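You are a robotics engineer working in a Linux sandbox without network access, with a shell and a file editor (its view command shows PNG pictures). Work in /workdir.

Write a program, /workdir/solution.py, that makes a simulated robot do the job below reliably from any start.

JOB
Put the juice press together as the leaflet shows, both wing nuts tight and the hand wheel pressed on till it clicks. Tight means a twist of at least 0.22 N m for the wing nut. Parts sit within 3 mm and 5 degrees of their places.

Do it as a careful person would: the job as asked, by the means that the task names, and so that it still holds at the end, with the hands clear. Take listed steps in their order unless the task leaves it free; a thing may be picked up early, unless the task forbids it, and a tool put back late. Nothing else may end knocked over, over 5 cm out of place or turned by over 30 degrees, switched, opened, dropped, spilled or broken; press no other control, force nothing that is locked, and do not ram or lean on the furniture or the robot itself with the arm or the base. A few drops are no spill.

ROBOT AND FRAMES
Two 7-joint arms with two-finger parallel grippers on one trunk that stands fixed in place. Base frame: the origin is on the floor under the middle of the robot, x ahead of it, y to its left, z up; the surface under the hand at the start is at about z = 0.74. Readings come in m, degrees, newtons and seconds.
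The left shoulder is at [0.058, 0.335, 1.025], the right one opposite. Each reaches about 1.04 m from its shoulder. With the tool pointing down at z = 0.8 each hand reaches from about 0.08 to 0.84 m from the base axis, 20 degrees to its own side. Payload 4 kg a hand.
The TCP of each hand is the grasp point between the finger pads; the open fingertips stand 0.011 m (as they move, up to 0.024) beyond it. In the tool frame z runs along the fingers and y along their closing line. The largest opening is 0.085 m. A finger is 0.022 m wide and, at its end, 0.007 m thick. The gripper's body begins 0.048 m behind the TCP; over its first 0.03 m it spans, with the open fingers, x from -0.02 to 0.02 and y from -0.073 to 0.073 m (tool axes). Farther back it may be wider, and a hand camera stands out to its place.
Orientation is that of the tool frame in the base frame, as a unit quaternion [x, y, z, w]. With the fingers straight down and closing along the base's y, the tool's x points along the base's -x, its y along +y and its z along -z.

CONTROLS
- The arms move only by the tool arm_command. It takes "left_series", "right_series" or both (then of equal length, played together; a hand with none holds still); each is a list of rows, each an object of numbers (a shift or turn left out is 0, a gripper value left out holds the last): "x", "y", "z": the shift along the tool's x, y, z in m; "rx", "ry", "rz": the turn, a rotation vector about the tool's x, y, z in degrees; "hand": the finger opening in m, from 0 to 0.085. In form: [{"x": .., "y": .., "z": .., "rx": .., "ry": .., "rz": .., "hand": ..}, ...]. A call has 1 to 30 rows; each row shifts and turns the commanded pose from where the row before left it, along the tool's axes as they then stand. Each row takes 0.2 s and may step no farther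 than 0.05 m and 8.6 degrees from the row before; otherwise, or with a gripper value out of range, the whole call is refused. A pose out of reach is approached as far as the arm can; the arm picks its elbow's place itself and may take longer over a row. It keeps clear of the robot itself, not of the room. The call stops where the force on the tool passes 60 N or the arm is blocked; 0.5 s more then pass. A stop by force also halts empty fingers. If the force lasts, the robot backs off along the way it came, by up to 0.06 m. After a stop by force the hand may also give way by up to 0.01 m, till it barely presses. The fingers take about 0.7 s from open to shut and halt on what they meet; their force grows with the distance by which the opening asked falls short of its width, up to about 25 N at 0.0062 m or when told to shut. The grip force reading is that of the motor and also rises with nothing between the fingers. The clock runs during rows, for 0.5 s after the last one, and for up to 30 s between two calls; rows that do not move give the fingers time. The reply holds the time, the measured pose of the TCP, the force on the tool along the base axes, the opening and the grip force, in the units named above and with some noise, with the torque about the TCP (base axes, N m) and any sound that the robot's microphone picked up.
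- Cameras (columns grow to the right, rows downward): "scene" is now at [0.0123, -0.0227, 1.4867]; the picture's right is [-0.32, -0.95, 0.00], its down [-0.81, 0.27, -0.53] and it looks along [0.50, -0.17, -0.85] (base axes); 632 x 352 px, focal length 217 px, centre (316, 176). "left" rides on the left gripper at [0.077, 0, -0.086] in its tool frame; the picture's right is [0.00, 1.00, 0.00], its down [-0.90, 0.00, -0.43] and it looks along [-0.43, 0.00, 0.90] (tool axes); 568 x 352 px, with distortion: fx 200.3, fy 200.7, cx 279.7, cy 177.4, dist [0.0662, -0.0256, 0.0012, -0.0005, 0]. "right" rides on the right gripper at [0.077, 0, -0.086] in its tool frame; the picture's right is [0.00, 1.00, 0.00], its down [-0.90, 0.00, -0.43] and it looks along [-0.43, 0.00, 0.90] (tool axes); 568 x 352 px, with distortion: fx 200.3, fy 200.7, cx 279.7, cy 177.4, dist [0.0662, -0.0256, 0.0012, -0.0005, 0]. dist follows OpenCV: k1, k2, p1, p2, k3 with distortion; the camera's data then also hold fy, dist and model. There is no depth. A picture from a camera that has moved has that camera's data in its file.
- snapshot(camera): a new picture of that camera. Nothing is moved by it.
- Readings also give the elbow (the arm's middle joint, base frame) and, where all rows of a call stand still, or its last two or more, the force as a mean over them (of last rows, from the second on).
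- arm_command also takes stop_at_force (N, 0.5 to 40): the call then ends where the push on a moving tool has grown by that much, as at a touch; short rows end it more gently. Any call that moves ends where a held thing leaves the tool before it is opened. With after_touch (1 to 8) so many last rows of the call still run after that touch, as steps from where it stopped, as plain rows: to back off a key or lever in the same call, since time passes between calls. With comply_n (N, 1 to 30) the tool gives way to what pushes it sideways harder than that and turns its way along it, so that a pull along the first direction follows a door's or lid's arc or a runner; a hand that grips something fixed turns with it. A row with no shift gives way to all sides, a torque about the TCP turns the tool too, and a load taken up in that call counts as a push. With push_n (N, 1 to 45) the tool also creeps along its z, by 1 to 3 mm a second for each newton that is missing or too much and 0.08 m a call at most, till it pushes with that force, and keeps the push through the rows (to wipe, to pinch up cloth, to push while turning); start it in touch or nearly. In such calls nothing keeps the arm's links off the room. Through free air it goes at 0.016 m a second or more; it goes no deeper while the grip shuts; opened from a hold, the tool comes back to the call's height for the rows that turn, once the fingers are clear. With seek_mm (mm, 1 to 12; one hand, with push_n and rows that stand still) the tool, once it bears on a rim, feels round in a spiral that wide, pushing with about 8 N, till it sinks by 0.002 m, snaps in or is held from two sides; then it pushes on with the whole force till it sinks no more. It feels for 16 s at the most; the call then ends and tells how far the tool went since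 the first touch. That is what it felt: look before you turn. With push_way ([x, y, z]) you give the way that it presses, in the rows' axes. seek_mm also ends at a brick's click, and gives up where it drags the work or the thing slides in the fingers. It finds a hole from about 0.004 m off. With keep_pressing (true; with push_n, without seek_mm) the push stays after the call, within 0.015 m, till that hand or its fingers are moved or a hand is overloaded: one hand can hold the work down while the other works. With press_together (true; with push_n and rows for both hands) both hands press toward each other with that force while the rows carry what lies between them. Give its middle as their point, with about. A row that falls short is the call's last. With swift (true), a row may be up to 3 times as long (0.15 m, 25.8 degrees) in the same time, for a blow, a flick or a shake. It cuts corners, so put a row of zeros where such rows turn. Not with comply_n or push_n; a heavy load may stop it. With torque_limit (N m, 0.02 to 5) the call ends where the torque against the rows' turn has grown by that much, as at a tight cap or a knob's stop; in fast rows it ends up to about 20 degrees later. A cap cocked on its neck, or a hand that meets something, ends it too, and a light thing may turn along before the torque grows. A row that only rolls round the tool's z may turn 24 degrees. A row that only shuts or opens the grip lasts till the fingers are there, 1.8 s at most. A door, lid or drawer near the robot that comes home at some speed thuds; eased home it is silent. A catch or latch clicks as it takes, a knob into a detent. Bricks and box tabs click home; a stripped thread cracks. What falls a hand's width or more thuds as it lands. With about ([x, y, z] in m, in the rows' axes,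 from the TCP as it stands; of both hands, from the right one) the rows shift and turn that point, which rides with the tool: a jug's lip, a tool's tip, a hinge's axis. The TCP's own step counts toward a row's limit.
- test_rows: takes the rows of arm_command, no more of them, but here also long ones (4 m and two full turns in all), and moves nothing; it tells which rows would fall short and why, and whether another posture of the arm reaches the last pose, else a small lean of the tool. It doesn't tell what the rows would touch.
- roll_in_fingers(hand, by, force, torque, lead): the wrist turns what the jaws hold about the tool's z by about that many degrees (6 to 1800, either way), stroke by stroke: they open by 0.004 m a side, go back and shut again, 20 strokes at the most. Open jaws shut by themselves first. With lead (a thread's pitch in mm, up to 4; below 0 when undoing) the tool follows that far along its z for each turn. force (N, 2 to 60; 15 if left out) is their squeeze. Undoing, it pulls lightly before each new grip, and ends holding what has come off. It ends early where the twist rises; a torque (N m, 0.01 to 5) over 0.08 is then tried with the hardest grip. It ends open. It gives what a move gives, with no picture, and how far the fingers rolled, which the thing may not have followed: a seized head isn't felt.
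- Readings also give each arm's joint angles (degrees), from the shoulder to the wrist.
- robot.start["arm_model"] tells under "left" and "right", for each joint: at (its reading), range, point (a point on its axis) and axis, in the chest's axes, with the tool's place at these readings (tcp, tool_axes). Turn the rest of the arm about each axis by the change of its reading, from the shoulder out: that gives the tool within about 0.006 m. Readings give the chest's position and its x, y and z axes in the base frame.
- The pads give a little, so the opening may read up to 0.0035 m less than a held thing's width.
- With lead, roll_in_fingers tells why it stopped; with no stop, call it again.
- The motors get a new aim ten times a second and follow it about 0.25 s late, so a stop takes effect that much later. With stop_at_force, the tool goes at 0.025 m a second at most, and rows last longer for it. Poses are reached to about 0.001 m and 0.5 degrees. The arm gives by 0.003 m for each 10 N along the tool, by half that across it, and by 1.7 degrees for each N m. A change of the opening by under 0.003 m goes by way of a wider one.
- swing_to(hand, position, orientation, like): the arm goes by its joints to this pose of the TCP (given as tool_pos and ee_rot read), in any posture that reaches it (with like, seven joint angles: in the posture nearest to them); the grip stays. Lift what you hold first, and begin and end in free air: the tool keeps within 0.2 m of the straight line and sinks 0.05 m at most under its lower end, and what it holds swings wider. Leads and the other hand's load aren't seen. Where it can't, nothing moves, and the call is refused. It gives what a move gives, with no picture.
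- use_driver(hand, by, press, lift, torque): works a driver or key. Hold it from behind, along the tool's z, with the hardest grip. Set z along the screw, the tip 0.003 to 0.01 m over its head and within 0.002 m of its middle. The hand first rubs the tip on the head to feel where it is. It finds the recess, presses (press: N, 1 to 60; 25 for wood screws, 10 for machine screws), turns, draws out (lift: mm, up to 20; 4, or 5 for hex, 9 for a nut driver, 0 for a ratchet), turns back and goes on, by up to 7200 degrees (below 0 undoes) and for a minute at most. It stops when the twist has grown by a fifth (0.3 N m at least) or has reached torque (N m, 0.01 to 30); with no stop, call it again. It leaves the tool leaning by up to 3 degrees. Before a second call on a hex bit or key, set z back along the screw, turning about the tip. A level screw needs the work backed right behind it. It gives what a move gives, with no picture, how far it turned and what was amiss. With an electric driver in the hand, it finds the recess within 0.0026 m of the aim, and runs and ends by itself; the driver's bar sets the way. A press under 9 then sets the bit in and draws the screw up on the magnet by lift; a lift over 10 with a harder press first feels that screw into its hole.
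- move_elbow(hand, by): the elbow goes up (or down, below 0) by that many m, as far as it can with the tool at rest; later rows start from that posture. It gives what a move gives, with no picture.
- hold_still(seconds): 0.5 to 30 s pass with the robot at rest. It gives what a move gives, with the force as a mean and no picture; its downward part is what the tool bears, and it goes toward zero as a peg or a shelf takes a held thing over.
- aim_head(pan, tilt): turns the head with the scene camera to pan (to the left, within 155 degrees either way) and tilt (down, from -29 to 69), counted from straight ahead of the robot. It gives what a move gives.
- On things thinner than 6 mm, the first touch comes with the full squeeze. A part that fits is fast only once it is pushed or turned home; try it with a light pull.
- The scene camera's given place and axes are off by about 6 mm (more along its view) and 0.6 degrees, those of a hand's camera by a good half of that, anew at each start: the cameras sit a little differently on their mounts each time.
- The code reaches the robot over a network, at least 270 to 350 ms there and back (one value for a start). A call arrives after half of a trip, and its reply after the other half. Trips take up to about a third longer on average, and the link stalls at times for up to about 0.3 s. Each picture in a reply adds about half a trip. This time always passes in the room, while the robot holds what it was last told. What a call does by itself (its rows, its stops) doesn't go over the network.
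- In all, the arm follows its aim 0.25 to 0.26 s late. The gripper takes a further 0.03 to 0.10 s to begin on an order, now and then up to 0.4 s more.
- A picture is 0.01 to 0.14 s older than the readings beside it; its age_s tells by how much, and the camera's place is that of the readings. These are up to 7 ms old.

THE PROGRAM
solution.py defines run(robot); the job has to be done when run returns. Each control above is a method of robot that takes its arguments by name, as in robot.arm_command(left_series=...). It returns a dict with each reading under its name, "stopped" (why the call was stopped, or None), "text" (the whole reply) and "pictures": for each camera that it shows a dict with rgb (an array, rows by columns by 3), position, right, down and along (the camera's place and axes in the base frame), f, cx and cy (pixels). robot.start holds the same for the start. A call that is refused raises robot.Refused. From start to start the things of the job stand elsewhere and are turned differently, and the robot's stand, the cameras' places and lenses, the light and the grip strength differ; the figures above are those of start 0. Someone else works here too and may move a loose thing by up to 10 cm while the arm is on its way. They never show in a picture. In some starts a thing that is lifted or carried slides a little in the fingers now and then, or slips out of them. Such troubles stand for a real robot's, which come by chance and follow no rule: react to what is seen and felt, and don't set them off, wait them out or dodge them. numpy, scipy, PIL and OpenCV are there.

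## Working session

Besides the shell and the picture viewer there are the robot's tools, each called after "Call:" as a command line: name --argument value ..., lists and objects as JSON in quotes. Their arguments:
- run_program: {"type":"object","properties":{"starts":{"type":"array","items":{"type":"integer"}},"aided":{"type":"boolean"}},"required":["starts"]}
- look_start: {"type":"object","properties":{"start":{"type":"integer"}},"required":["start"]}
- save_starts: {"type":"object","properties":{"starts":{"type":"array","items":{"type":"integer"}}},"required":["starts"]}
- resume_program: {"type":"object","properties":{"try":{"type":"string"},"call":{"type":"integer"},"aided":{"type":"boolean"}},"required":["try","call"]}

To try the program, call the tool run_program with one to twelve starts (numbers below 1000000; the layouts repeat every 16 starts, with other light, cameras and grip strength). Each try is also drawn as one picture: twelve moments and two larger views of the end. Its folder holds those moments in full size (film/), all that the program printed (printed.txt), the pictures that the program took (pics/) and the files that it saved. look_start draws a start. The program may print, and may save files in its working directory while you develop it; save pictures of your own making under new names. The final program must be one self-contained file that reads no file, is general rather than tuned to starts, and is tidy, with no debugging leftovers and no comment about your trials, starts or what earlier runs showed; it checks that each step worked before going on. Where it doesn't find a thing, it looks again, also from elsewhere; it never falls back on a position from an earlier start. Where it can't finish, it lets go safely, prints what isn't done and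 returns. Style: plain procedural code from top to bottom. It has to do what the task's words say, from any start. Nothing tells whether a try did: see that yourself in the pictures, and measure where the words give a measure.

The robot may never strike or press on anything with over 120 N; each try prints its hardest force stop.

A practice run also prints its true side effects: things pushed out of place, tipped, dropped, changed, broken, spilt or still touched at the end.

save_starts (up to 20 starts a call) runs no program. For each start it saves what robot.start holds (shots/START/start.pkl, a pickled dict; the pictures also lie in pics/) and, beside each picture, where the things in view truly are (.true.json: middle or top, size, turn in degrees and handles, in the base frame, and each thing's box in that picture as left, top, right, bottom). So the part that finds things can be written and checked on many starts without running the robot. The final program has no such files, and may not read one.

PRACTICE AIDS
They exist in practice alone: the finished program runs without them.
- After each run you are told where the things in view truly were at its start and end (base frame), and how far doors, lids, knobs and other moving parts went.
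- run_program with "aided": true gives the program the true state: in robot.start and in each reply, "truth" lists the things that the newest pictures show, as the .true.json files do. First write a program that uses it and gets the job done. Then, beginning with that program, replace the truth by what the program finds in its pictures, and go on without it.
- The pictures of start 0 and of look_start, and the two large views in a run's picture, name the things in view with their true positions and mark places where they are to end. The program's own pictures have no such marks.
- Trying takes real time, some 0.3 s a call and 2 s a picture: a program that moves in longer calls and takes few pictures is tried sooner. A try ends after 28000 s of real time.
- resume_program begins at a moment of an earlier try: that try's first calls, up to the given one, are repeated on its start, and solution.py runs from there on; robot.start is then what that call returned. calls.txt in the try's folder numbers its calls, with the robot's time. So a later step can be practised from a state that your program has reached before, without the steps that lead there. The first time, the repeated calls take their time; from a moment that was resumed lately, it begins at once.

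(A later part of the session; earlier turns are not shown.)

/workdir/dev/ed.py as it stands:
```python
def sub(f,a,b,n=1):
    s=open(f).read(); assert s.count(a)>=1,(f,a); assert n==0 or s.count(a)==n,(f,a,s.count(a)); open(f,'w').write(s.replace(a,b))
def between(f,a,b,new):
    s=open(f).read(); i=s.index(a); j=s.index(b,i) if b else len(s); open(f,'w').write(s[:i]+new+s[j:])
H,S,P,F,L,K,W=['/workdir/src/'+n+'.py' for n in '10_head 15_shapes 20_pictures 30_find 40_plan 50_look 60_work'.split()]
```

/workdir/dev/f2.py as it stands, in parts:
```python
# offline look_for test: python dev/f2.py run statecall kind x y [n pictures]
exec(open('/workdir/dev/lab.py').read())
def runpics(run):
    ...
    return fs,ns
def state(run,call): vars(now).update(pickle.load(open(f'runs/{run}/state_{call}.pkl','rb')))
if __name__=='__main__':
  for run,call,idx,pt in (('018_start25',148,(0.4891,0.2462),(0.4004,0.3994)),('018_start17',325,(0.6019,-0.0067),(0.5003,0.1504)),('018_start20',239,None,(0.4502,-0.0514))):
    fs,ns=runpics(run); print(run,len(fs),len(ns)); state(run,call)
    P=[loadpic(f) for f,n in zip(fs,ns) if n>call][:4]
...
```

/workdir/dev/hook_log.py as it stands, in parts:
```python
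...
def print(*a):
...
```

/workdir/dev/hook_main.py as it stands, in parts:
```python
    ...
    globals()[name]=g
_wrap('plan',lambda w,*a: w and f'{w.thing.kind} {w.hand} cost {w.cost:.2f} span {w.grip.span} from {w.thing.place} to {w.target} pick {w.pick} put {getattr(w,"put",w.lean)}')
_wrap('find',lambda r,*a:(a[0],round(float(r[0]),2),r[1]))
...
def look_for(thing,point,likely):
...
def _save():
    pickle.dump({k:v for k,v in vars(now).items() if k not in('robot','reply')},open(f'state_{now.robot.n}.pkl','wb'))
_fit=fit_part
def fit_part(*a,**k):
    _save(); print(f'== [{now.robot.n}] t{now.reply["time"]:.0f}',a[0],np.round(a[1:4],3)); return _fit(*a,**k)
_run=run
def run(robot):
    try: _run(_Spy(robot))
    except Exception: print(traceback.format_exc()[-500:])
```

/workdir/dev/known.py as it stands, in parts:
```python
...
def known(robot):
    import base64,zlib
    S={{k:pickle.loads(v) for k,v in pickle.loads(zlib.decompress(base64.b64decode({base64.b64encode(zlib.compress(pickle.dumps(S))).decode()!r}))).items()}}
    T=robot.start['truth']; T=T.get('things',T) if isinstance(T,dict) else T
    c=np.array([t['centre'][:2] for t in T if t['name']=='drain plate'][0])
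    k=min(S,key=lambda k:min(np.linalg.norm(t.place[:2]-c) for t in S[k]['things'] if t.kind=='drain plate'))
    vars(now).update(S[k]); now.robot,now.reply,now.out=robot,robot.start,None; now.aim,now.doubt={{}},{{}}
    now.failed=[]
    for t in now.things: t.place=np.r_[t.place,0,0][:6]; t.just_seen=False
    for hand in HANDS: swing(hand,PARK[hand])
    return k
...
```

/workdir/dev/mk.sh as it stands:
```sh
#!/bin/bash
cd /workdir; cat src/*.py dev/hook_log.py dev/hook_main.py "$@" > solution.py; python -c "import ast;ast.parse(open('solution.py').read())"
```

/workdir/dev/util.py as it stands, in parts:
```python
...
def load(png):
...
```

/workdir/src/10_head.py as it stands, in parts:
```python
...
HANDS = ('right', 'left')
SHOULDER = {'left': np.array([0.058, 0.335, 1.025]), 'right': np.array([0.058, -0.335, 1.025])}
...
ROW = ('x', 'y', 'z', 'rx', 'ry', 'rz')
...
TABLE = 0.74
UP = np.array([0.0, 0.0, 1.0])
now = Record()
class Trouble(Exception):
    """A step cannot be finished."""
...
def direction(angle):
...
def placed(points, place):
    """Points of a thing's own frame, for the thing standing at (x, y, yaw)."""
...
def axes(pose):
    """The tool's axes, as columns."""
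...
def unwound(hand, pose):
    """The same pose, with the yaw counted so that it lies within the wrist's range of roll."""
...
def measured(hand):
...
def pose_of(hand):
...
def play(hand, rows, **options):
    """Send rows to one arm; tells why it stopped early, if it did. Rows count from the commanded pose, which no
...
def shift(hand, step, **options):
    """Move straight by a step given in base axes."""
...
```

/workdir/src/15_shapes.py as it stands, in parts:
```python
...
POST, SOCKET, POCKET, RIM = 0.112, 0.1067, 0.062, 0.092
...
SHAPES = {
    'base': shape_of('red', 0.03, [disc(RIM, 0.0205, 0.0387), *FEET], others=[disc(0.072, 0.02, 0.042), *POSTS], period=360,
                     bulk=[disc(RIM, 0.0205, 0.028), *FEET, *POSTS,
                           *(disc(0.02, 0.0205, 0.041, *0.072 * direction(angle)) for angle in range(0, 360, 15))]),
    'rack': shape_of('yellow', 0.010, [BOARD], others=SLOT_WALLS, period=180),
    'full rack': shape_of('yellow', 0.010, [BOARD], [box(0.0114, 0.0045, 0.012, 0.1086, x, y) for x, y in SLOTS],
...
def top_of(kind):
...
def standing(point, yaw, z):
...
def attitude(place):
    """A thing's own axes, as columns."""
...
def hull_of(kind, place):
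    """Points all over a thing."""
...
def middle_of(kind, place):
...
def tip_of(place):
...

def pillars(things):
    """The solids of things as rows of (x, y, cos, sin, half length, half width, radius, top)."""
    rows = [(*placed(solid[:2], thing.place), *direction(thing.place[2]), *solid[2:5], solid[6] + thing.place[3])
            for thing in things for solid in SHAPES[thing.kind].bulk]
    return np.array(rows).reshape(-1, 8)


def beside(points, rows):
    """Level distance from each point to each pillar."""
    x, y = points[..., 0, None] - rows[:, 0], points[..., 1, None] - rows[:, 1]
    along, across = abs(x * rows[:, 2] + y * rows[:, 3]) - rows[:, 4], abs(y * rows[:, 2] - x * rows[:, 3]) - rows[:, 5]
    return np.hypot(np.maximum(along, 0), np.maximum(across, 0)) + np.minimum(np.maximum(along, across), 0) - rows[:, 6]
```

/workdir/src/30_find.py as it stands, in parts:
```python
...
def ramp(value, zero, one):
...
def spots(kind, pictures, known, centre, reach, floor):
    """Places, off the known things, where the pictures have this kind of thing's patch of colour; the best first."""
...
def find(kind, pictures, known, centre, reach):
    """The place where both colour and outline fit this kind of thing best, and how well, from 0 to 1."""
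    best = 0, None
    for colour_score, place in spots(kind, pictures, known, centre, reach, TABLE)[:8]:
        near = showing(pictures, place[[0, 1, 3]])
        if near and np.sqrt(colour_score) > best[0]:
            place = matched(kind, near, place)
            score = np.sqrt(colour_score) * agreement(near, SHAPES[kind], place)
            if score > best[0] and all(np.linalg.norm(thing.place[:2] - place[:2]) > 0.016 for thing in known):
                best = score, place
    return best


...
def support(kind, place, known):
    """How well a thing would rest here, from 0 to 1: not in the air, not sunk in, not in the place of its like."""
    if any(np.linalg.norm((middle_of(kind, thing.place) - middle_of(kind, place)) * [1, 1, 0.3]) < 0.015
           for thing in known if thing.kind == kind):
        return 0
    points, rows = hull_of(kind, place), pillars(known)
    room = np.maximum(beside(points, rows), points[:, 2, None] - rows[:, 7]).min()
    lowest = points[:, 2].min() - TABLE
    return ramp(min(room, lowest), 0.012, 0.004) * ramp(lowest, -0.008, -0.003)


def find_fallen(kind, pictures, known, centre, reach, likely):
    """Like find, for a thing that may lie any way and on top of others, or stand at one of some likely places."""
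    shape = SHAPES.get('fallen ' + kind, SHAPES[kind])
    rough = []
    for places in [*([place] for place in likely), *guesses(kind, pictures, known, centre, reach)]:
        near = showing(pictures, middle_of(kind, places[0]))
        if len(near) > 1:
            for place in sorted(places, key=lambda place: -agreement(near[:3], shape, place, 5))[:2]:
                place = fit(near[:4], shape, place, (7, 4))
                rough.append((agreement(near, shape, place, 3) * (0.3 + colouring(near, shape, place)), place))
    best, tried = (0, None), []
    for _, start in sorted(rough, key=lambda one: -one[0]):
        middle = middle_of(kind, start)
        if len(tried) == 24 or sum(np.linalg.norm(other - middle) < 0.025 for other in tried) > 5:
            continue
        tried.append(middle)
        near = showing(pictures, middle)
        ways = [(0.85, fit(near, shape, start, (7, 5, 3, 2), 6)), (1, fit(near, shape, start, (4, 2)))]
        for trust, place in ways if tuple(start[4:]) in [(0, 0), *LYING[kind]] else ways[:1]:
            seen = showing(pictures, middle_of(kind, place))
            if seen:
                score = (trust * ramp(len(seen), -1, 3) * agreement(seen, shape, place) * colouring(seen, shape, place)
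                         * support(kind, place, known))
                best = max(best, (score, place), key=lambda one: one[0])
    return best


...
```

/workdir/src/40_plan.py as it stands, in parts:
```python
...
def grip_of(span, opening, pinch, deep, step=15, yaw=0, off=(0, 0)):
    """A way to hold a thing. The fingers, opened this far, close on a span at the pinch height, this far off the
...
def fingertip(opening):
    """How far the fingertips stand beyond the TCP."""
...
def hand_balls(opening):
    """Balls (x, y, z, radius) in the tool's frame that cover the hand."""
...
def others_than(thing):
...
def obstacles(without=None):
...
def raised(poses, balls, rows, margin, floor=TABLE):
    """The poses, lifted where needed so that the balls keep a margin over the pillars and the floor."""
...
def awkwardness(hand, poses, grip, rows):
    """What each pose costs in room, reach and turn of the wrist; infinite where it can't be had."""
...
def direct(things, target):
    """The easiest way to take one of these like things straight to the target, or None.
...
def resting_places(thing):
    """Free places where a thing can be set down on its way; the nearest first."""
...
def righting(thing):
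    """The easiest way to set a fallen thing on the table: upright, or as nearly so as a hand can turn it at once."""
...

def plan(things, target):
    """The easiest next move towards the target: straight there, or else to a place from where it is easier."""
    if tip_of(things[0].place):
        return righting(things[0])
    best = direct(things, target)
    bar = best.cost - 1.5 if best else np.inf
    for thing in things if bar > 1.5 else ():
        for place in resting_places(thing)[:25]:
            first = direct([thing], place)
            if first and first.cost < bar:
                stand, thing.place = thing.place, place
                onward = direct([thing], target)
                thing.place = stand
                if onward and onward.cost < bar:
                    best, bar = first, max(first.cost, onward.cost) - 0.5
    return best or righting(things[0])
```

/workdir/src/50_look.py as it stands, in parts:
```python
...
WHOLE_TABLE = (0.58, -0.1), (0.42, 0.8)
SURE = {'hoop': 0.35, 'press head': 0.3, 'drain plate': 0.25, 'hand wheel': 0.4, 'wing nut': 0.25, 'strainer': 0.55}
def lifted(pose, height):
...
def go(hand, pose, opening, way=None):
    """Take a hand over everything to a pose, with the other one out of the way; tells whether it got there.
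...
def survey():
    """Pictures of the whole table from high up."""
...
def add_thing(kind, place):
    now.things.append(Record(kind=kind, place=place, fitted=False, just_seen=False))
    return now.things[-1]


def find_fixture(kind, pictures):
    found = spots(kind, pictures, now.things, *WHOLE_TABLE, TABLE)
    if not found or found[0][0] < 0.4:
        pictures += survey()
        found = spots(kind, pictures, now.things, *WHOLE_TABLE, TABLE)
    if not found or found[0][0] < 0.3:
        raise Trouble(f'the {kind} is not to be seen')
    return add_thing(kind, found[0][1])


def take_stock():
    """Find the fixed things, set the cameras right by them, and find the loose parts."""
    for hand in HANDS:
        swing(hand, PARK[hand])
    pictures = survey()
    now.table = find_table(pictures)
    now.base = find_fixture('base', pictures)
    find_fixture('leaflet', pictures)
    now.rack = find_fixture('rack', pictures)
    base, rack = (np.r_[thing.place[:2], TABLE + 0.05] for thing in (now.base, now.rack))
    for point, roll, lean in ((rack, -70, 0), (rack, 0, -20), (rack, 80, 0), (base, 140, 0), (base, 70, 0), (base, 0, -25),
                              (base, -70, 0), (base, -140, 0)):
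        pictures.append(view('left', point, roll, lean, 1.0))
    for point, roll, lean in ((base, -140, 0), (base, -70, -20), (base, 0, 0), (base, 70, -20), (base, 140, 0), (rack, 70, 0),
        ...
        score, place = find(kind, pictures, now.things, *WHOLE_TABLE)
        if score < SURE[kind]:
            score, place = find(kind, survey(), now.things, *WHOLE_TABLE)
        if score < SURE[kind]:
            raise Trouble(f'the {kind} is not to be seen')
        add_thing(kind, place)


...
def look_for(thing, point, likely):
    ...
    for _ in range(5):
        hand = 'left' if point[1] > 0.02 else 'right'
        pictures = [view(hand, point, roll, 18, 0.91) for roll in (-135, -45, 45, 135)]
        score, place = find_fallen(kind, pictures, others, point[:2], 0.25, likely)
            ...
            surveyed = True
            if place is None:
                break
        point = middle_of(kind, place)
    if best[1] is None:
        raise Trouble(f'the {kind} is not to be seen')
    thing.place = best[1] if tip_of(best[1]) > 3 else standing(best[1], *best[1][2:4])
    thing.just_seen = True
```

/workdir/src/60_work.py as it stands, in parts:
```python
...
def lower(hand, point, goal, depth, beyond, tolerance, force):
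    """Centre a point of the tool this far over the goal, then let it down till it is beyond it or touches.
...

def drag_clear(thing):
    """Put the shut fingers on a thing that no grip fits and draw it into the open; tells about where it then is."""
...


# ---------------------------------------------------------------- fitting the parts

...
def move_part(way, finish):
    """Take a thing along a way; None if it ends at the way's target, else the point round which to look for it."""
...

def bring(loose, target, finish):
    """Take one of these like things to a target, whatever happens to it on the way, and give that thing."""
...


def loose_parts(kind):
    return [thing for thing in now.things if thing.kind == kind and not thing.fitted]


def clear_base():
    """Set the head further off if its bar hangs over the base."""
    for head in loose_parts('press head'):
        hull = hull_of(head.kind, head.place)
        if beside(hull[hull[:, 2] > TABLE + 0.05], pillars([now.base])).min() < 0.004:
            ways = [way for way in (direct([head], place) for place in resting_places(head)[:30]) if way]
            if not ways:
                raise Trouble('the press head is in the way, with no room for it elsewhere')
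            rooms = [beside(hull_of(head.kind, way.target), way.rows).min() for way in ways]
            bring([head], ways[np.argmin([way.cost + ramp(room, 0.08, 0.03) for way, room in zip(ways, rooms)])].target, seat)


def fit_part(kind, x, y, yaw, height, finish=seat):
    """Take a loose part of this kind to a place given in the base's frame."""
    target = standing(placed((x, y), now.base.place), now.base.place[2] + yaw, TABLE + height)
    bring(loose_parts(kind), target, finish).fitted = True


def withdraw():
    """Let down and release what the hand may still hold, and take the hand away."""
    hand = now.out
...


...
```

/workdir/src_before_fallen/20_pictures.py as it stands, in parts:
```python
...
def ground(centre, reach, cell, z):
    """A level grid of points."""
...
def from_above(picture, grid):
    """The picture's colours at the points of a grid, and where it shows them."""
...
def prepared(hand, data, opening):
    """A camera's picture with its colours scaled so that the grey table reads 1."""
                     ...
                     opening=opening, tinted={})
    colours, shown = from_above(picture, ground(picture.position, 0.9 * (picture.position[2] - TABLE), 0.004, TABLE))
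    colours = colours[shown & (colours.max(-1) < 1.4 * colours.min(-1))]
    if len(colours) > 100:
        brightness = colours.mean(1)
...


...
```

View /workdir/pics/a.png

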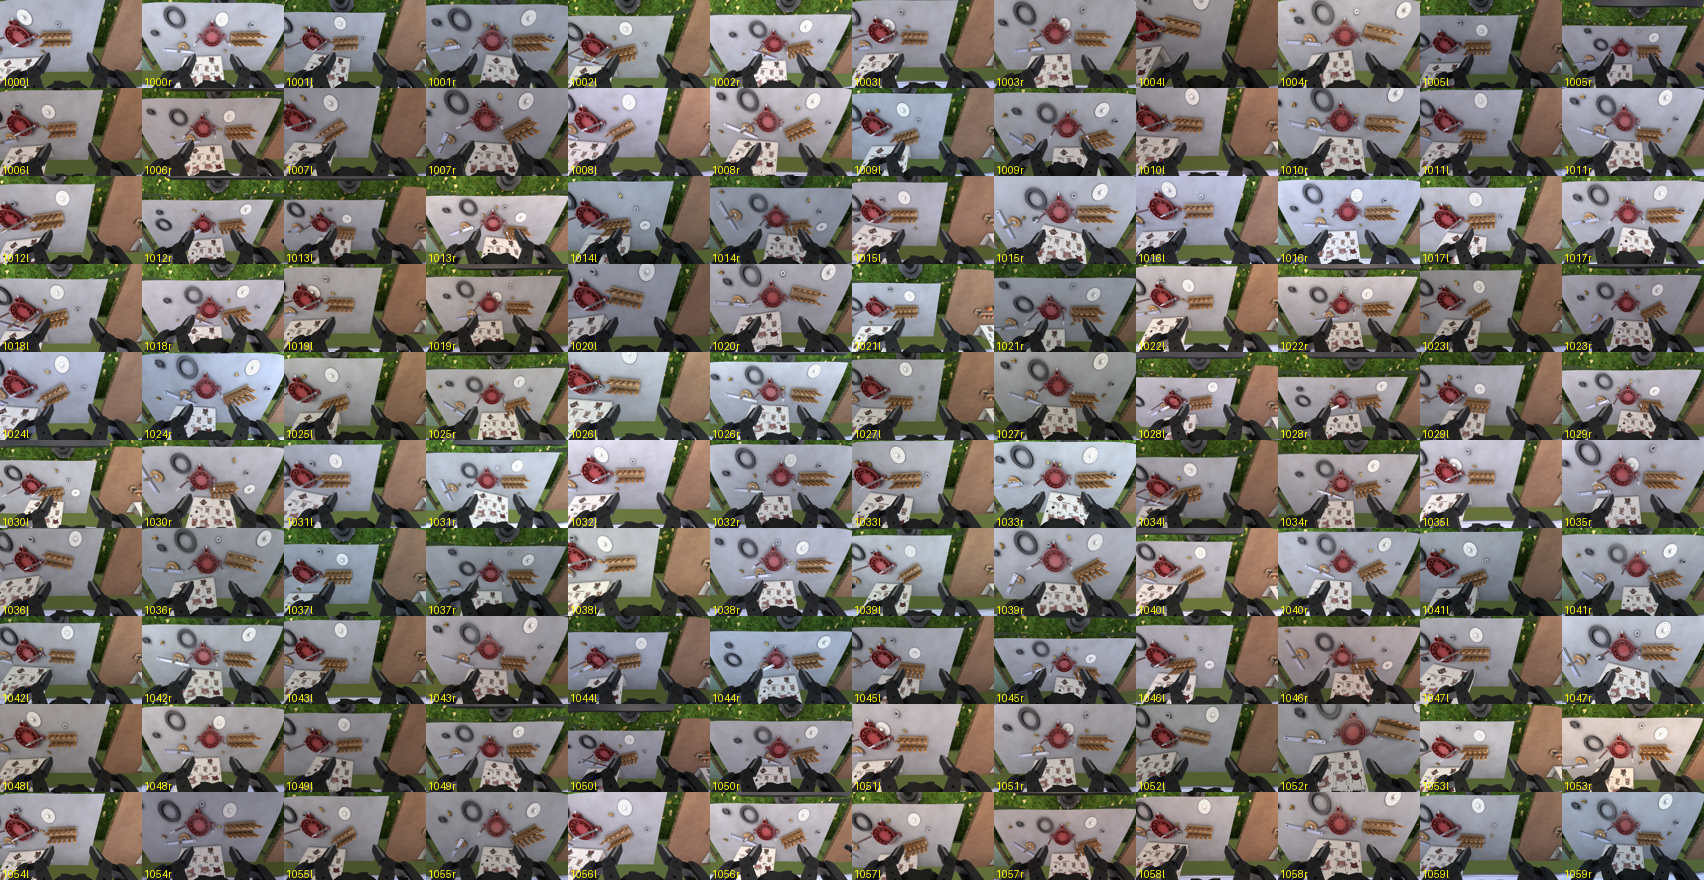

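View /workdir/pics/b.png

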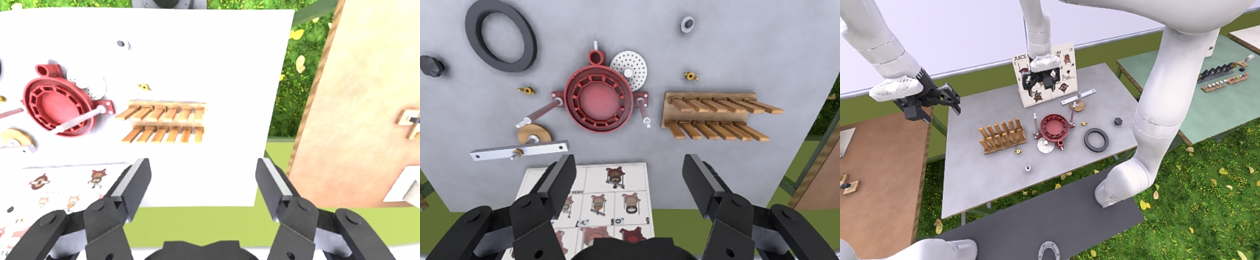

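```bash
cd /workdir && cp -r src src_021 && python - <<'E'
exec(open('dev/ed.py').read())
between(P,"    colours, shown = from_above(picture, ground(picture.position","    if len(colours) > 100:",'''    if hand not in now.grey:
        colours, shown = from_above(picture, ground((0.6, -0.15), (0.25, 0.45), 0.004, TABLE))
        now.grey[hand] = np.median(colours[shown], axis=0)
    colours, shown = from_above(picture, ground(picture.position, 0.9 * (picture.position[2] - TABLE), 0.004, TABLE))
    tint = colours / now.grey[hand]
    colours = colours[shown & (tint.max(-1) < 1.25 * tint.min(-1))]
''')
s=open(P).read()
s+='''

def dazzled(hand, kind):
    """Whether this hand's camera is so bright that a pale thing is lost in it, while the other's is darker."""
    darkest = min(grey.mean() for grey in now.grey.values())
    return SHAPES[kind].colour in ('cream', 'white') and now.grey[hand].mean() > max(215, darkest + 15)


def usable(pictures, kind):
    return [picture for picture in pictures if not dazzled(picture.hand, kind)] or pictures
'''
open(P,'w').write(s)
sub(F,'''    best = 0, None
    for colour_score''','''    best, pictures = (0, None), usable(pictures, kind)
    for colour_score''')
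sub(F,'''    rough = []
    for places in''','''    rough, pictures = [], usable(pictures, kind)
    for places in''')
sub(F,'''    points, rows = hull_of(kind, place), pillars(known)
    room = np.maximum(beside(points, rows), points[:, 2, None] - rows[:, 7]).min()
    lowest = points[:, 2].min() - TABLE
''','''    points = hull_of(kind, place)
    room, lowest = room_round(points, pillars(known)).min(), points[:, 2].min() - TABLE
''')
between(S,"def pillars(things)","def beside",'''def pillars(things):
    """The solids of things as rows of (x, y, cos, sin, half length, half width, radius, top)."""
    rows = []
    for thing in things:
        if tip_of(thing.place):
            rows += [(x, y, 1, 0, 0, 0, 0.004, z + 0.003) for x, y, z in hull_of(thing.kind, thing.place)]
        else:
            rows += [(*placed(solid[:2], thing.place), *direction(thing.place[2]), *solid[2:5], solid[6] + thing.place[3])
                     for solid in SHAPES[thing.kind].bulk]
    return np.array(rows).reshape(-1, 8)


''')
s=open(S).read()
s+='''

def room_round(points, rows):
    """About how far each point is from the nearest pillar."""
    return np.maximum(beside(points, rows), points[..., 2, None] - rows[:, 7]).min(-1)
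'''
open(S,'w').write(s)

between(K,"def plan(things, target)",None,'''def dragging(thing):
    """The best way to draw a low thing into the open with the shut fingers on top of it, or None."""
    rows, points, middle = obstacles(thing), hull_of(thing.kind, thing.place), middle_of(thing.kind, thing.place)
    tall = rows[rows[:, 7] > TABLE + 0.07]

    def tightness(step):
        return (np.mean(ramp(room_round(points + step, rows), 0.012, -0.004))
                + 0.3 * ramp(beside(middle + step, tall).min(), 0.1, 0.03))

    steps = [np.r_[size * direction(angle), 0] for size in (0.025, 0.05) for angle in range(0, 360, 20)]
    steps = [step for step in sorted(steps, key=lambda step: tightness(step / 3) + tightness(step))
             if tightness(step / 3) < tightness(0) + 0.03 and tightness(step) < tightness(0) - 0.03
             and cv2.pointPolygonTest(now.table, tuple((middle + step)[:2]), True) > 0.06]
    grip, ways = grip_of(0, 0, 0, 0), []
    for hand, share in product(HANDS, (0, -0.25, 0.25)) if points[:, 2].max() < TABLE + 0.055 else ():
        spot = middle + share * top_of(thing.kind) * attitude(thing.place)[:, 2]
        spot[2] = points[np.linalg.norm((points - spot)[:, :2], axis=1).argsort()[:12], 2].max()
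        poses = np.array([[*spot, yaw, lean] for yaw in range(0, 360, 15) for lean in (0, -15, 15, -30, 30, -45)])
        poses[:, :3] -= axes(poses)[..., 2] * fingertip(0)
        costs = awkwardness(hand, unwound(hand, poses), grip, rows) + 8 * abs(share)
        poses, costs = unwound(hand, poses[costs < np.inf]), costs[costs < np.inf]
        for step in steps[:8] if len(poses) else ():
            total = costs + sum(awkwardness(hand, poses + [*part * step, 0, 0], grip, rows) for part in (0.5, 1)) / 2
            ways.append(Record(cost=total.min() + 30 * tightness(step), thing=thing, hand=hand, grip=grip,
                               pick=poses[total.argmin()], step=step, target=None, rows=rows))
    return min((way for way in ways if way.cost < np.inf), key=lambda way: way.cost, default=None)


def unblocking(fallen, target):
    """A way to take off a stave that stands close by a fallen one: on to the target, or back to the rack."""
    def distance(place):
        return np.linalg.norm(place[:2] - middle_of('stave', fallen.place)[:2])

    target_free = room_round(hull_of('stave', target), pillars([fallen])).min() > 0.004
    for stave in sorted(others_than(fallen), key=lambda other: distance(other.place)):
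        if stave.kind == 'stave' and not tip_of(stave.place) and distance(stave.place) < 0.12:
            aside = [place for place in resting_places(stave) if distance(place) > 0.12]
            for place in [target] if target_free and not stave.step else aside[:8]:
                way = direct([stave], place)
                if way:
                    return way
    return None


def by_stages(things, target):
    """The easiest next move towards the target: straight there, or else to a place from where it is easier."""
    best = direct(things, target)
    bar = best.cost - 1.5 if best else np.inf
    for thing in things if bar > 1.5 else ():
        for place in resting_places(thing)[:25]:
            first = direct([thing], place)
            if first and first.cost < bar:
                stand, thing.place = thing.place, place
                onward = direct([thing], target)
                thing.place = stand
                if onward and onward.cost < bar:
                    best, bar = first, max(first.cost, onward.cost) - 0.5
    return best


def plan(things, target):
    """The next move with one of these like things; one that has gone astray comes first."""
    things = [thing for thing in things if tip_of(thing.place)] or [thing for thing in things if thing.just_seen] or things
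    way = (not tip_of(things[0].place) and by_stages(things, target)) or righting(things[0]) or dragging(things[0])
    if not way and things[0].kind == 'stave':
        way = unblocking(things[0], target)
    if not way:
        raise Trouble(f'no hand can get at the {things[0].kind}')
    return way
''')
sub(L,"fitted=False","step=None")
between(L,"def find_fixture","def take_stock",'''def find_fixture(kind, pictures):
    for least in (0.4, 0.3):
        found = spots(kind, usable(pictures, kind), now.things, *WHOLE_TABLE, TABLE)
        if found and found[0][0] > least:
            return add_thing(kind, found[0][1])
        pictures += survey()
    raise Trouble(f'the {kind} is not to be seen')


''')
sub(L,'''        if score < SURE[kind]:
            raise Trouble(f'the {kind} is not to be seen')
        add_thing(kind, place)
''','''        if place is None:
            raise Trouble(f'the {kind} is not to be seen')
        thing = add_thing(kind, place)
        if score < SURE[kind]:
            look_for(thing, middle_of(kind, place), [place])
''')
sub(L,'''        hand = 'left' if point[1] > 0.02 else 'right'
''','''        hand = min(HANDS, key=lambda hand: dazzled(hand, kind) + abs(point[1] - SHOULDER[hand][1] - 0.02))
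''')
between(W,"def drag_clear","# ---------------------------------------------------------------- fitting",'''def drag(way):
    """Put the shut fingers on a thing and draw it along; tells about where it then is."""
    hand = way.hand
    now.failed.append(way.pick)
    if go(hand, raised(lifted(way.pick, 0.02), hand_balls(0), way.rows, 0.012), 0):
        if abs(lower(hand, np.zeros(3), way.pick[:3], 0.012, 0.012, 0.002, 3)) < 0.009:
            frame = measured(hand)[1]
            play(hand, [dict(zip(ROW, way.step @ frame / 8))] * 8, push_n=4, push_way=(-UP @ frame).tolist())
        shift(hand, 0.03 * UP)
    return middle_of(way.thing.kind, way.thing.place) + way.step


''')
between(W,"def bring(","def clear_base",'''def loose_parts(kind):
    return [thing for thing in now.things if thing.kind == kind and not thing.step]


def bring(kind, target, finish):
    """Take a loose thing of this kind to a target, whatever happens to it on the way, and give that thing."""
    now.failed = []
    for _ in range(14):
        way = plan(loose_parts(kind), target)
        thing = way.thing
        thing.step = None
        point = move_part(way, finish if way.target is target else seat) if way.grip.span else drag(way)
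        if point is not None:
            look_for(thing, point, [thing.place, target, *(resting_places(thing) if kind == 'stave' else ())])
            continue
        thing.place = way.target.copy()
        if kind == 'wing nut':
            thing.place[2] = pose_of(way.hand)[3]
        if way.target is target:
            return thing
    raise Trouble(f'the {kind} could not be brought to its place')


''')
sub(W,"bring([head], ways[","bring(head.kind, ways[")
between(W,"def fit_part","def withdraw",'''def step_of(kind, x, y, yaw, height, finish=seat):
    """A step of the leaflet: a kind of part, its place in the base's frame, and how it is fitted."""
    return Record(kind=kind, point=(x, y), yaw=yaw, height=height, finish=finish)


STEPS = [step_of('drain plate', 0, 0, 0, 0.028),
         step_of('strainer', -SOCKET, 0, 0, 0.022),
         *(step_of('stave', *POCKET * direction(angle), angle + 90, 0.028)
           for angle in (-90, 90, -60, -120, -30, -150, 0, 180, 30, 150, 60, 120)),
         step_of('hoop', 0, 0, 0, 0.115),
         step_of('press head', 0, 0, 90, 0.100),
         *(step_of('wing nut', 0, side, 0, 0.192, screw_on) for side in (-POST, POST)),
         step_of('hand wheel', 0, 0, 0, 0.205, press_on)]


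def steps_due():
    return [step for step in STEPS if all(thing.step is not step for thing in now.things)]


def fit_part(step):
    target = standing(placed(step.point, now.base.place), now.base.place[2] + step.yaw, TABLE + step.height)
    bring(step.kind, target, step.finish).step = step


''')
between(W,"def run(robot)",None,'''def run(robot):
    now.robot, now.reply, now.things, now.out, now.failed = robot, robot.start, [], None, []
    now.aim, now.doubt, now.grey = {}, {}, {}
    now.mount = {hand: np.zeros(8) for hand in HANDS}
    try:
        take_stock()
        clear_base()
        for _ in range(2 * len(STEPS)):
            if steps_due():
                fit_part(steps_due()[0])
    except (Trouble, robot.Refused) as trouble:
        print(f'Stopped: {trouble}.')
    try:
        withdraw()
    except (Trouble, robot.Refused) as trouble:
        print(f'The hand is not quite clear: {trouble}.')
    missing = ', '.join(step.kind for step in steps_due())
    print(f'Not fitted: {missing}.' if missing else 'The press is put together.')
''')
sub('dev/hook_main.py',"""pickle.dump({k:v for k,v in vars(now).items() if k not in('robot','reply')},""","""pickle.dump(dict({k:v for k,v in vars(now).items() if k not in('robot','reply')},things=[Record(**dict(vars(t),step=t.step and 1+[s is t.step for s in STEPS].index(True))) for t in now.things]),""")
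sub('dev/hook_main.py',"a[0],np.round(a[1:4],3))","a[0].kind,np.round(a[0].point,3))")
sub('dev/hook_main.py','{getattr(w,"put",w.lean)}','{getattr(w,"put",getattr(w,"lean",getattr(w,"step",0)))}')
sub('dev/f2.py',"def state(run,call): vars(now).update(pickle.load(open(f'runs/{run}/state_{call}.pkl','rb')))",'''def state(run,call):
    vars(now).update(pickle.load(open(f'runs/{run}/state_{call}.pkl','rb')))
    for t in now.things:
        k=getattr(t,'step',getattr(t,'fitted',0)); t.step=STEPS[k-1] if k else None; t.just_seen=getattr(t,'just_seen',False)''')
E
cat dev/resume.py; cat dev/b3.py; cat > dev/g1.py <<'E'
__name__='x'
exec(open('/workdir/dev/f2.py').read())
state('021_start31',139)
th=min([t for t in now.things if t.kind=='stave'],key=lambda t:np.linalg.norm(t.place[:2]-[0.558,0.185]))
th.place=np.array([0.4908,-0.0656,145.4727,0.7582,93.7135,-24.2363])
t0=time.time(); print(righting(th),time.time()-t0)
w=dragging(th); print(w and (w.cost,w.hand,w.pick,w.step),time.time()-t0)
tg=standing(placed(STEPS[3].point,now.base.place),180,TABLE+0.028)
u=unblocking(th,tg); print(u and (u.cost,u.hand,u.thing.place,u.target),time.time()-t0)
if w:
    th.place[:2]+=w.step[:2]; w=righting(th); print(w and (w.cost,w.hand,w.pick))
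E
python dev/g1.py
```

```text
# usage: python dev/resume.py run call 'python statements'  -> writes dev/stub.py
import sys,base64,zlib,os
run,call,body=sys.argv[1:4]
data=base64.b64encode(zlib.compress(open(f'/workdir/runs/{run}/state_{call}.pkl','rb').read())).decode()
open('/workdir/dev/stub.py','w').write(f'''
def _run(robot):
    import base64,zlib
    vars(now).update(pickle.loads(zlib.decompress(base64.b64decode({data!r}))))
    robot.n={call}
    now.robot,now.reply=robot,robot.start
    now.aim={{h:now.aim.get(h) or measured(h) for h in HANDS}}; now.doubt={{h:.5 for h in HANDS}}
'''+''.join('    '+l+'\n' for l in body.split('\n')))
exec(open('/workdir/dev/lab.py').read())
cal=pickle.load(open('dev/calib.pkl','rb')); res={}
def staves_in(rack): return [Record(kind='stave',place=np.r_[placed(xy,rack),rack[2],0.752]) for xy in SLOTS]
for s in ([int(a) for a in sys.argv[1:]] or STARTS):
    reset(); t0=time.time(); P=[p for p in pics(s) if p.position[2]>1.05]; T=truth(s); line_=f'{s:2d} '; now.table=find_table(P[:8]); known=[]
    for k in ('base','leaflet','rack'):
        sc,pl=spots(k,P[:8],known,(0.58,-0.1),(0.42,0.8),TABLE)[0]; known.append(Record(kind=k,place=pl))
    line_+=f'L{known[1].place[:3].round(2)} '
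    now.mount,known[0].place,known[2].place=cal[s]
    for t in known: t.place=np.r_[t.place,0,0][:6]
    for name,tn in (('hoop','basket hoop'),('press head','press head'),('drain plate','drain plate'),('hand wheel',0),('wing nut',0),('wing nut',0),('strainer','juice strainer')):
        sc,pl=find(name,P,known,*WHOLE_TABLE); known.append(Record(kind=name,place=pl))
        sc2,pl2=find(name,P,known,*WHOLE_TABLE)
        e=f"e{1000*np.linalg.norm(pl[:2]-T[tn][0]['centre'][:2]):.1f}" if tn else ''
        if name=='press head': e+=f" {wrap(pl[2]-T[tn][0]['yaw'],180):.1f}"
        line_+=f"{name[-5:]} {sc:.2f}/{sc2:.2f} {e} | "
    res[s]=known; print(line_,round(time.time()-t0),flush=True)
if len(sys.argv)==1: pickle.dump(res,open('dev/world.pkl','wb'))
None 0.03368735313415527Traceback (most recent call last):
  File "<stdin>", line 56, in <module>
  File "<string>", line 4, in between
ValueError: substring not found
Traceback (most recent call last):
  File "/workdir/dev/g1.py", line 7, in <module>
    w=dragging(th); print(w and (w.cost,w.hand,w.pick,w.step),time.time()-t0)
      ^^^^^^^^
NameError: name 'dragging' is not defined
```

```bash
cd /workdir && python - <<'E'
exec(open('dev/ed.py').read())
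between(L,"def plan(things, target)",None,'''def dragging(thing):
    """The best way to draw a low thing into the open with the shut fingers on top of it, or None."""
    rows, points, middle = obstacles(thing), hull_of(thing.kind, thing.place), middle_of(thing.kind, thing.place)
    tall = rows[rows[:, 7] > TABLE + 0.07]

    def tightness(step):
        return (np.mean(ramp(room_round(points + step, rows), 0.012, -0.004))
                + 0.3 * ramp(beside(middle + step, tall).min(), 0.1, 0.03))

    steps = [np.r_[size * direction(angle), 0] for size in (0.025, 0.05) for angle in range(0, 360, 20)]
    steps = [step for step in sorted(steps, key=lambda step: tightness(step / 3) + tightness(step))
             if tightness(step / 3) < tightness(0) + 0.03 and tightness(step) < tightness(0) - 0.03
             and cv2.pointPolygonTest(now.table, tuple((middle + step)[:2]), True) > 0.06]
    grip, ways = grip_of(0, 0, 0, 0), []
    for hand, share in product(HANDS, (0, -0.25, 0.25)) if points[:, 2].max() < TABLE + 0.055 else ():
        spot = middle + share * top_of(thing.kind) * attitude(thing.place)[:, 2]
        spot[2] = points[np.linalg.norm((points - spot)[:, :2], axis=1).argsort()[:12], 2].max()
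        poses = np.array([[*spot, yaw, lean] for yaw in range(0, 360, 15) for lean in (0, -15, 15, -30, 30, -45)])
        poses[:, :3] -= axes(poses)[..., 2] * fingertip(0)
        costs = awkwardness(hand, unwound(hand, poses), grip, rows) + 8 * abs(share)
        poses, costs = unwound(hand, poses[costs < np.inf]), costs[costs < np.inf]
        for step in steps[:8] if len(poses) else ():
            total = costs + sum(awkwardness(hand, poses + [*part * step, 0, 0], grip, rows) for part in (0.5, 1)) / 2
            ways.append(Record(cost=total.min() + 30 * tightness(step), thing=thing, hand=hand, grip=grip,
                               pick=poses[total.argmin()], step=step, target=None, rows=rows))
    return min((way for way in ways if way.cost < np.inf), key=lambda way: way.cost, default=None)


def unblocking(fallen, target):
    """A way to take off a stave that stands close by a fallen one: on to the target, or back to the rack."""
    def distance(place):
        return np.linalg.norm(place[:2] - middle_of('stave', fallen.place)[:2])

    target_free = room_round(hull_of('stave', target), pillars([fallen])).min() > 0.004
    for stave in sorted(others_than(fallen), key=lambda other: distance(other.place)):
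        if stave.kind == 'stave' and not tip_of(stave.place) and distance(stave.place) < 0.12:
            aside = [place for place in resting_places(stave) if distance(place) > 0.12]
            for place in [target] if target_free and not stave.step else aside[:8]:
                way = direct([stave], place)
                if way:
                    return way
    return None


def by_stages(things, target):
    """The easiest next move towards the target: straight there, or else to a place from where it is easier."""
    best = direct(things, target)
    bar = best.cost - 1.5 if best else np.inf
    for thing in things if bar > 1.5 else ():
        for place in resting_places(thing)[:25]:
            first = direct([thing], place)
            if first and first.cost < bar:
                stand, thing.place = thing.place, place
                onward = direct([thing], target)
                thing.place = stand
                if onward and onward.cost < bar:
                    best, bar = first, max(first.cost, onward.cost) - 0.5
    return best


def plan(things, target):
    """The next move with one of these like things; one that has gone astray comes first."""
    things = [thing for thing in things if tip_of(thing.place)] or [thing for thing in things if thing.just_seen] or things
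    way = (not tip_of(things[0].place) and by_stages(things, target)) or righting(things[0]) or dragging(things[0])
    if not way and things[0].kind == 'stave':
        way = unblocking(things[0], target)
    if not way:
        raise Trouble(f'no hand can get at the {things[0].kind}')
    return way
''')
sub(K,"fitted=False","step=None")
between(K,"def find_fixture","def take_stock",'''def find_fixture(kind, pictures):
    for least in (0.4, 0.3):
        found = spots(kind, usable(pictures, kind), now.things, *WHOLE_TABLE, TABLE)
        if found and found[0][0] > least:
            return add_thing(kind, found[0][1])
        pictures += survey()
    raise Trouble(f'the {kind} is not to be seen')


''')
sub(K,'''        if score < SURE[kind]:
            raise Trouble(f'the {kind} is not to be seen')
        add_thing(kind, place)
''','''        if place is None:
            raise Trouble(f'the {kind} is not to be seen')
        thing = add_thing(kind, place)
        if score < SURE[kind]:
            look_for(thing, middle_of(kind, place), [place])
''')
sub(K,'''        hand = 'left' if point[1] > 0.02 else 'right'
''','''        hand = min(HANDS, key=lambda hand: dazzled(hand, kind) + abs(point[1] - SHOULDER[hand][1] - 0.02))
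''')
between(W,"def drag_clear","# ---------------------------------------------------------------- fitting",'''def drag(way):
    """Put the shut fingers on a thing and draw it along; tells about where it then is."""
    hand = way.hand
    now.failed.append(way.pick)
    if go(hand, raised(lifted(way.pick, 0.02), hand_balls(0), way.rows, 0.012), 0):
        if abs(lower(hand, np.zeros(3), way.pick[:3], 0.012, 0.012, 0.002, 3)) < 0.009:
            frame = measured(hand)[1]
            play(hand, [dict(zip(ROW, way.step @ frame / 8))] * 8, push_n=4, push_way=(-UP @ frame).tolist())
        shift(hand, 0.03 * UP)
    return middle_of(way.thing.kind, way.thing.place) + way.step


''')
between(W,"def bring(","def clear_base",'''def loose_parts(kind):
    return [thing for thing in now.things if thing.kind == kind and not thing.step]


def bring(kind, target, finish):
    """Take a loose thing of this kind to a target, whatever happens to it on the way, and give that thing."""
    now.failed = []
    for _ in range(14):
        way = plan(loose_parts(kind), target)
        thing = way.thing
        thing.step = None
        point = move_part(way, finish if way.target is target else seat) if way.grip.span else drag(way)
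        if point is not None:
            look_for(thing, point, [thing.place, target, *(resting_places(thing) if kind == 'stave' else ())])
            continue
        thing.place = way.target.copy()
        if kind == 'wing nut':
            thing.place[2] = pose_of(way.hand)[3]
        if way.target is target:
            return thing
    raise Trouble(f'the {kind} could not be brought to its place')


''')
sub(W,"bring([head], ways[","bring(head.kind, ways[")
between(W,"def fit_part","def withdraw",'''def step_of(kind, x, y, yaw, height, finish=seat):
    """A step of the leaflet: a kind of part, its place in the base's frame, and how it is fitted."""
    return Record(kind=kind, point=(x, y), yaw=yaw, height=height, finish=finish)


STEPS = [step_of('drain plate', 0, 0, 0, 0.028),
         step_of('strainer', -SOCKET, 0, 0, 0.022),
         *(step_of('stave', *POCKET * direction(angle), angle + 90, 0.028)
           for angle in (-90, 90, -60, -120, -30, -150, 0, 180, 30, 150, 60, 120)),
         step_of('hoop', 0, 0, 0, 0.115),
         step_of('press head', 0, 0, 90, 0.100),
         *(step_of('wing nut', 0, side, 0, 0.192, screw_on) for side in (-POST, POST)),
         step_of('hand wheel', 0, 0, 0, 0.205, press_on)]


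def steps_due():
    return [step for step in STEPS if all(thing.step is not step for thing in now.things)]


def fit_part(step):
    target = standing(placed(step.point, now.base.place), now.base.place[2] + step.yaw, TABLE + step.height)
    bring(step.kind, target, step.finish).step = step


''')
between(W,"def run(robot)",None,'''def run(robot):
    now.robot, now.reply, now.things, now.out, now.failed = robot, robot.start, [], None, []
    now.aim, now.doubt, now.grey = {}, {}, {}
    now.mount = {hand: np.zeros(8) for hand in HANDS}
    try:
        take_stock()
        clear_base()
        for _ in range(2 * len(STEPS)):
            if steps_due():
                fit_part(steps_due()[0])
    except (Trouble, robot.Refused) as trouble:
        print(f'Stopped: {trouble}.')
    try:
        withdraw()
    except (Trouble, robot.Refused) as trouble:
        print(f'The hand is not quite clear: {trouble}.')
    missing = ', '.join(step.kind for step in steps_due())
    print(f'Not fitted: {missing}.' if missing else 'The press is put together.')
''')
sub('dev/hook_main.py',"""pickle.dump({k:v for k,v in vars(now).items() if k not in('robot','reply')},""","""pickle.dump(dict({k:v for k,v in vars(now).items() if k not in('robot','reply')},things=[Record(**dict(vars(t),step=t.step and 1+[s is t.step for s in STEPS].index(True))) for t in now.things]),""")
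sub('dev/hook_main.py',"a[0],np.round(a[1:4],3))","a[0].kind,np.round(a[0].point,3))")
sub('dev/hook_main.py','{getattr(w,"put",w.lean)}','{getattr(w,"put",getattr(w,"lean",getattr(w,"step",0)))}')
sub('dev/f2.py',"def state(run,call): vars(now).update(pickle.load(open(f'runs/{run}/state_{call}.pkl','rb')))",'''def state(run,call):
    vars(now).update(pickle.load(open(f'runs/{run}/state_{call}.pkl','rb')))
    for t in now.things:
        k=getattr(t,'step',getattr(t,'fitted',0)); t.step=STEPS[k-1] if k else None; t.just_seen=getattr(t,'just_seen',False)''')
sub('dev/resume.py',"    robot.n={call}","""    for t in now.things:
        k=getattr(t,'step',getattr(t,'fitted',0)); t.step=STEPS[k-1] if k else None
    robot.n={call}""")
sub('dev/known.py',"t.just_seen=False","t.just_seen=False; t.step=None")
E
python dev/g1.py; git diff --stat 2>/dev/null | tail -1; diff src_021/20_pictures.py src/20_pictures.py
```

```text
None 0.03255939483642578
(np.float64(9.559997975008127), 'right', array([  0.5314,  -0.0385,   0.7835, 120.    ,  15.    ]), array([ 0.047 , -0.0171,  0.    ])) 0.22641706466674805
(np.float64(2.910996672294023), 'right', array([  0.5839,   0.0119, 121.9842,   0.752 ,   0.    ,   0.    ]), array([  0.4708,  -0.0983, 180.    ,   0.768 ,   0.    ,   0.    ])) 0.294384241104126
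(np.float64(6.008422398461936), 'left', array([ 0.5573, -0.0656,  0.7692, 39.2194, 15.    ]))
47a48,50
>     if hand not in now.grey:
>         colours, shown = from_above(picture, ground((0.6, -0.15), (0.25, 0.45), 0.004, TABLE))
>         now.grey[hand] = np.median(colours[shown], axis=0)
49c52,53
<     colours = colours[shown & (colours.max(-1) < 1.4 * colours.min(-1))]
---
>     tint = colours / now.grey[hand]
>     colours = colours[shown & (tint.max(-1) < 1.25 * tint.min(-1))]
59a64,73
> 
> 
> def dazzled(hand, kind):
>     """Whether this hand's camera is so bright that a pale thing is lost in it, while the other's is darker."""
>     darkest = min(grey.mean() for grey in now.grey.values())
>     return SHAPES[kind].colour in ('cream', 'white') and now.grey[hand].mean() > max(215, darkest + 15)
> 
> 
> def usable(pictures, kind):
>     return [picture for picture in pictures if not dazzled(picture.hand, kind)] or pictures
```

```bash
cd /workdir && cat > dev/g2.py <<'E'
# offline take_stock on saved pictures, with changed exposure and cast: python dev/g2.py seed runs...
__name__='x'
exec(open('/workdir/dev/f2.py').read())
cv2.setNumThreads(1)
seed=int(sys.argv[1]); _find=find
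def swing(*a): pass
for run in sys.argv[2:]:
    rng=np.random.default_rng(seed+int(run.split('start')[1])); fs,ns=runpics(run)
    st=sorted(glob.glob(f'runs/{run}/state_*.pkl'),key=lambda f:int(re.findall(r'\d+',f)[-1])); ref=pickle.load(open(st[0],'rb'))['things'] if st else []
    now.mount={h:np.zeros(8) for h in HANDS}; now.grey={}; now.things=[]; gain={}
    def load(f):
        d=json.load(open(f[:-4]+'.json')); rgb=cv2.imread(f)[:,:,::-1].astype(np.float32); h='left' if 'left' in os.path.basename(f) else 'right'
        if seed:
            if h not in gain:
                g=prepared(h,dict(d,rgb=rgb),.085) and now.grey.pop(h)
                level=rng.choice([85,100,200,215,230,250]); gain[h]=level*np.exp(rng.normal(0,.03,3)+rng.normal(0,.07)*np.array([-1,0,1]))*[1,1,1.05]/g
            rgb=np.clip(rgb*gain[h]+rng.normal(0,2,rgb.shape),0,255)
        d['rgb']=rgb.astype(np.uint8); return prepared(h,d,.085)
    it=iter(fs[8:23]); count=[0]; out=[]
    def survey(): count[0]+=1; return [load(f) for f in fs[:8]]
    def view(*a): return load(next(it))
    def look_for(t,*a): out.append('LOOK')
    def find(k,*a):
        s,p=_find(k,*a); e=min([np.linalg.norm(t.place[:2]-p[:2]) for t in ref if t.kind==k] or [0]) if p is not None else 9
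        out.append(f'{k[-5:]} {s:.2f}'+(f' E{e*1000:.1f}' if e>.0012 else '')); return s,p
    try: take_stock()
    except Trouble as e: out.append(str(e))
    fx=[f'{t.kind[0]}{np.linalg.norm(t.place[:2]-r.place[:2])*1000:.1f}' for t,r in zip(now.things[:3],ref)]
    print(run[4:],[now.grey[h].astype(int).tolist() for h in HANDS],*fx,'|'.join(out),'surveys',count[0],flush=True)
E
R=$(cd runs; ls -d 020* 021*); (python dev/g2.py 0 $R > /tmp/g0.txt 2>&1; python dev/g2.py 200 $R > /tmp/g2.txt 2>&1) & (python dev/g2.py 100 $R > /tmp/g1.txt 2>&1; python dev/g2.py 300 $R > /tmp/g3.txt 2>&1) &
python dev/resume.py 021_start31 139 "th=min([t for t in now.things if t.kind=='stave'],key=lambda t:np.linalg.norm(t.place[:2]-[0.558,0.185]))
look_for(th,np.array([0.4971,-0.0989,0.76]),[th.place])
fit_part(STEPS[3])
withdraw()" && dev/mk.sh dev/stub.py; sleep 1
```

```text
(no output)
```

Call:
resume_program --try "021_start31" --call 139

```text
start 31: the program ran to its end; ended at 1054 s after 248 calls; force stops 0; side effects: none; picture: runs/025_start31/film.png
truly, at the start (base frame, m): drain plate middle [0.34, 0.135, 0.755], turned -122.0 degrees; juice strainer middle [0.353, -0.197, 0.757], turned -64.0 degrees; oak stave middle [0.477, 0.182, 0.802], turned -58.0 degrees; oak stave middle [0.498, 0.148, 0.802], turned -58.0 degrees; oak stave middle [0.52, 0.114, 0.802], turned -58.0 degrees; oak stave middle [0.541, 0.08, 0.802], turned -58.0 degrees; oak stave middle [0.562, 0.046, 0.802], turned -58.0 degrees; oak stave middle [0.583, 0.012, 0.802], turned -58.0 degrees; oak stave middle [0.537, 0.219, 0.802], turned -58.0 degrees; oak stave middle [0.558, 0.185, 0.802], turned -58.0 degrees; oak stave middle [0.579, 0.151, 0.802], turned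 -58.0 degrees; oak stave middle [0.6, 0.117, 0.802], turned -58.0 degrees; oak stave middle [0.621, 0.083, 0.802], turned -58.0 degrees; oak stave middle [0.643, 0.049, 0.802], turned -58.0 degrees; basket hoop middle [0.351, -0.36, 0.749], turned 161.0 degrees; press head middle [0.656, -0.527, 0.798], turned 142.0 degrees
truly, at the end (base frame, m): drain plate middle [0.471, -0.16, 0.783], turned -120.0 degrees; juice strainer middle [0.364, -0.16, 0.779], turned -124.0 degrees; oak stave middle [0.485, 0.17, 0.802], turned -51.0 degrees; oak stave middle [0.51, 0.139, 0.802], turned -51.0 degrees; oak stave middle [0.535, 0.108, 0.802], turned -51.0 degrees; oak stave middle [0.56, 0.077, 0.802], turned -51.0 degrees; oak stave middle [0.586, 0.046, 0.802], turned -52.0 degrees; oak stave middle [0.611, 0.015, 0.802], turned -52.0 degrees; oak stave middle [0.47, -0.222, 0.818], turned -180.0 degrees; oak stave middle [0.47, -0.098, 0.818], turned 179.0 degrees; oak stave middle [0.59, 0.152, 0.802], turned -51.0 degrees; oak stave middle [0.615, 0.121, 0.802], turned -51.0 degrees; oak stave middle [0.64, 0.09, 0.802], turned -52.0 degrees; oak stave middle [0.665, 0.059, 0.802], turned -51.0 degrees; basket hoop middle [0.351, -0.36, 0.749], turned 161.0 degrees; press head middle [0.656, -0.527, 0.798], turned 142.0 degrees
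look_for stave [139] t301 [ 0.4971 -0.0989  0.76  ]
look_for stave [163] t382 [ 0.5747 -0.0505  0.7523]
look_for stave [176] t419 [ 0.5752 -0.0502  0.7529]
look_for stave [190] t461 [ 0.5757 -0.0503  0.753 ]
look_for stave [205] t508 [ 0.5761 -0.0498  0.753 ]
look_for stave [218] t548 [ 0.577  -0.0479  0.7524]
look_for stave [236] t608 [ 0.5783 -0.0476  0.7522]
look_for stave [251] t656 [0.5069 0.013  0.7523]
look_for stave [265] t705 [ 0.5775 -0.047   0.7508]
look_for stave [285] t749 [0.5839 0.0119 0.802 ]
look_for stave [345] t943 [ 0.6499 -0.0501  0.7501]
look_for stave [365] t1000 [ 0.65   -0.2003  0.79  ]
```

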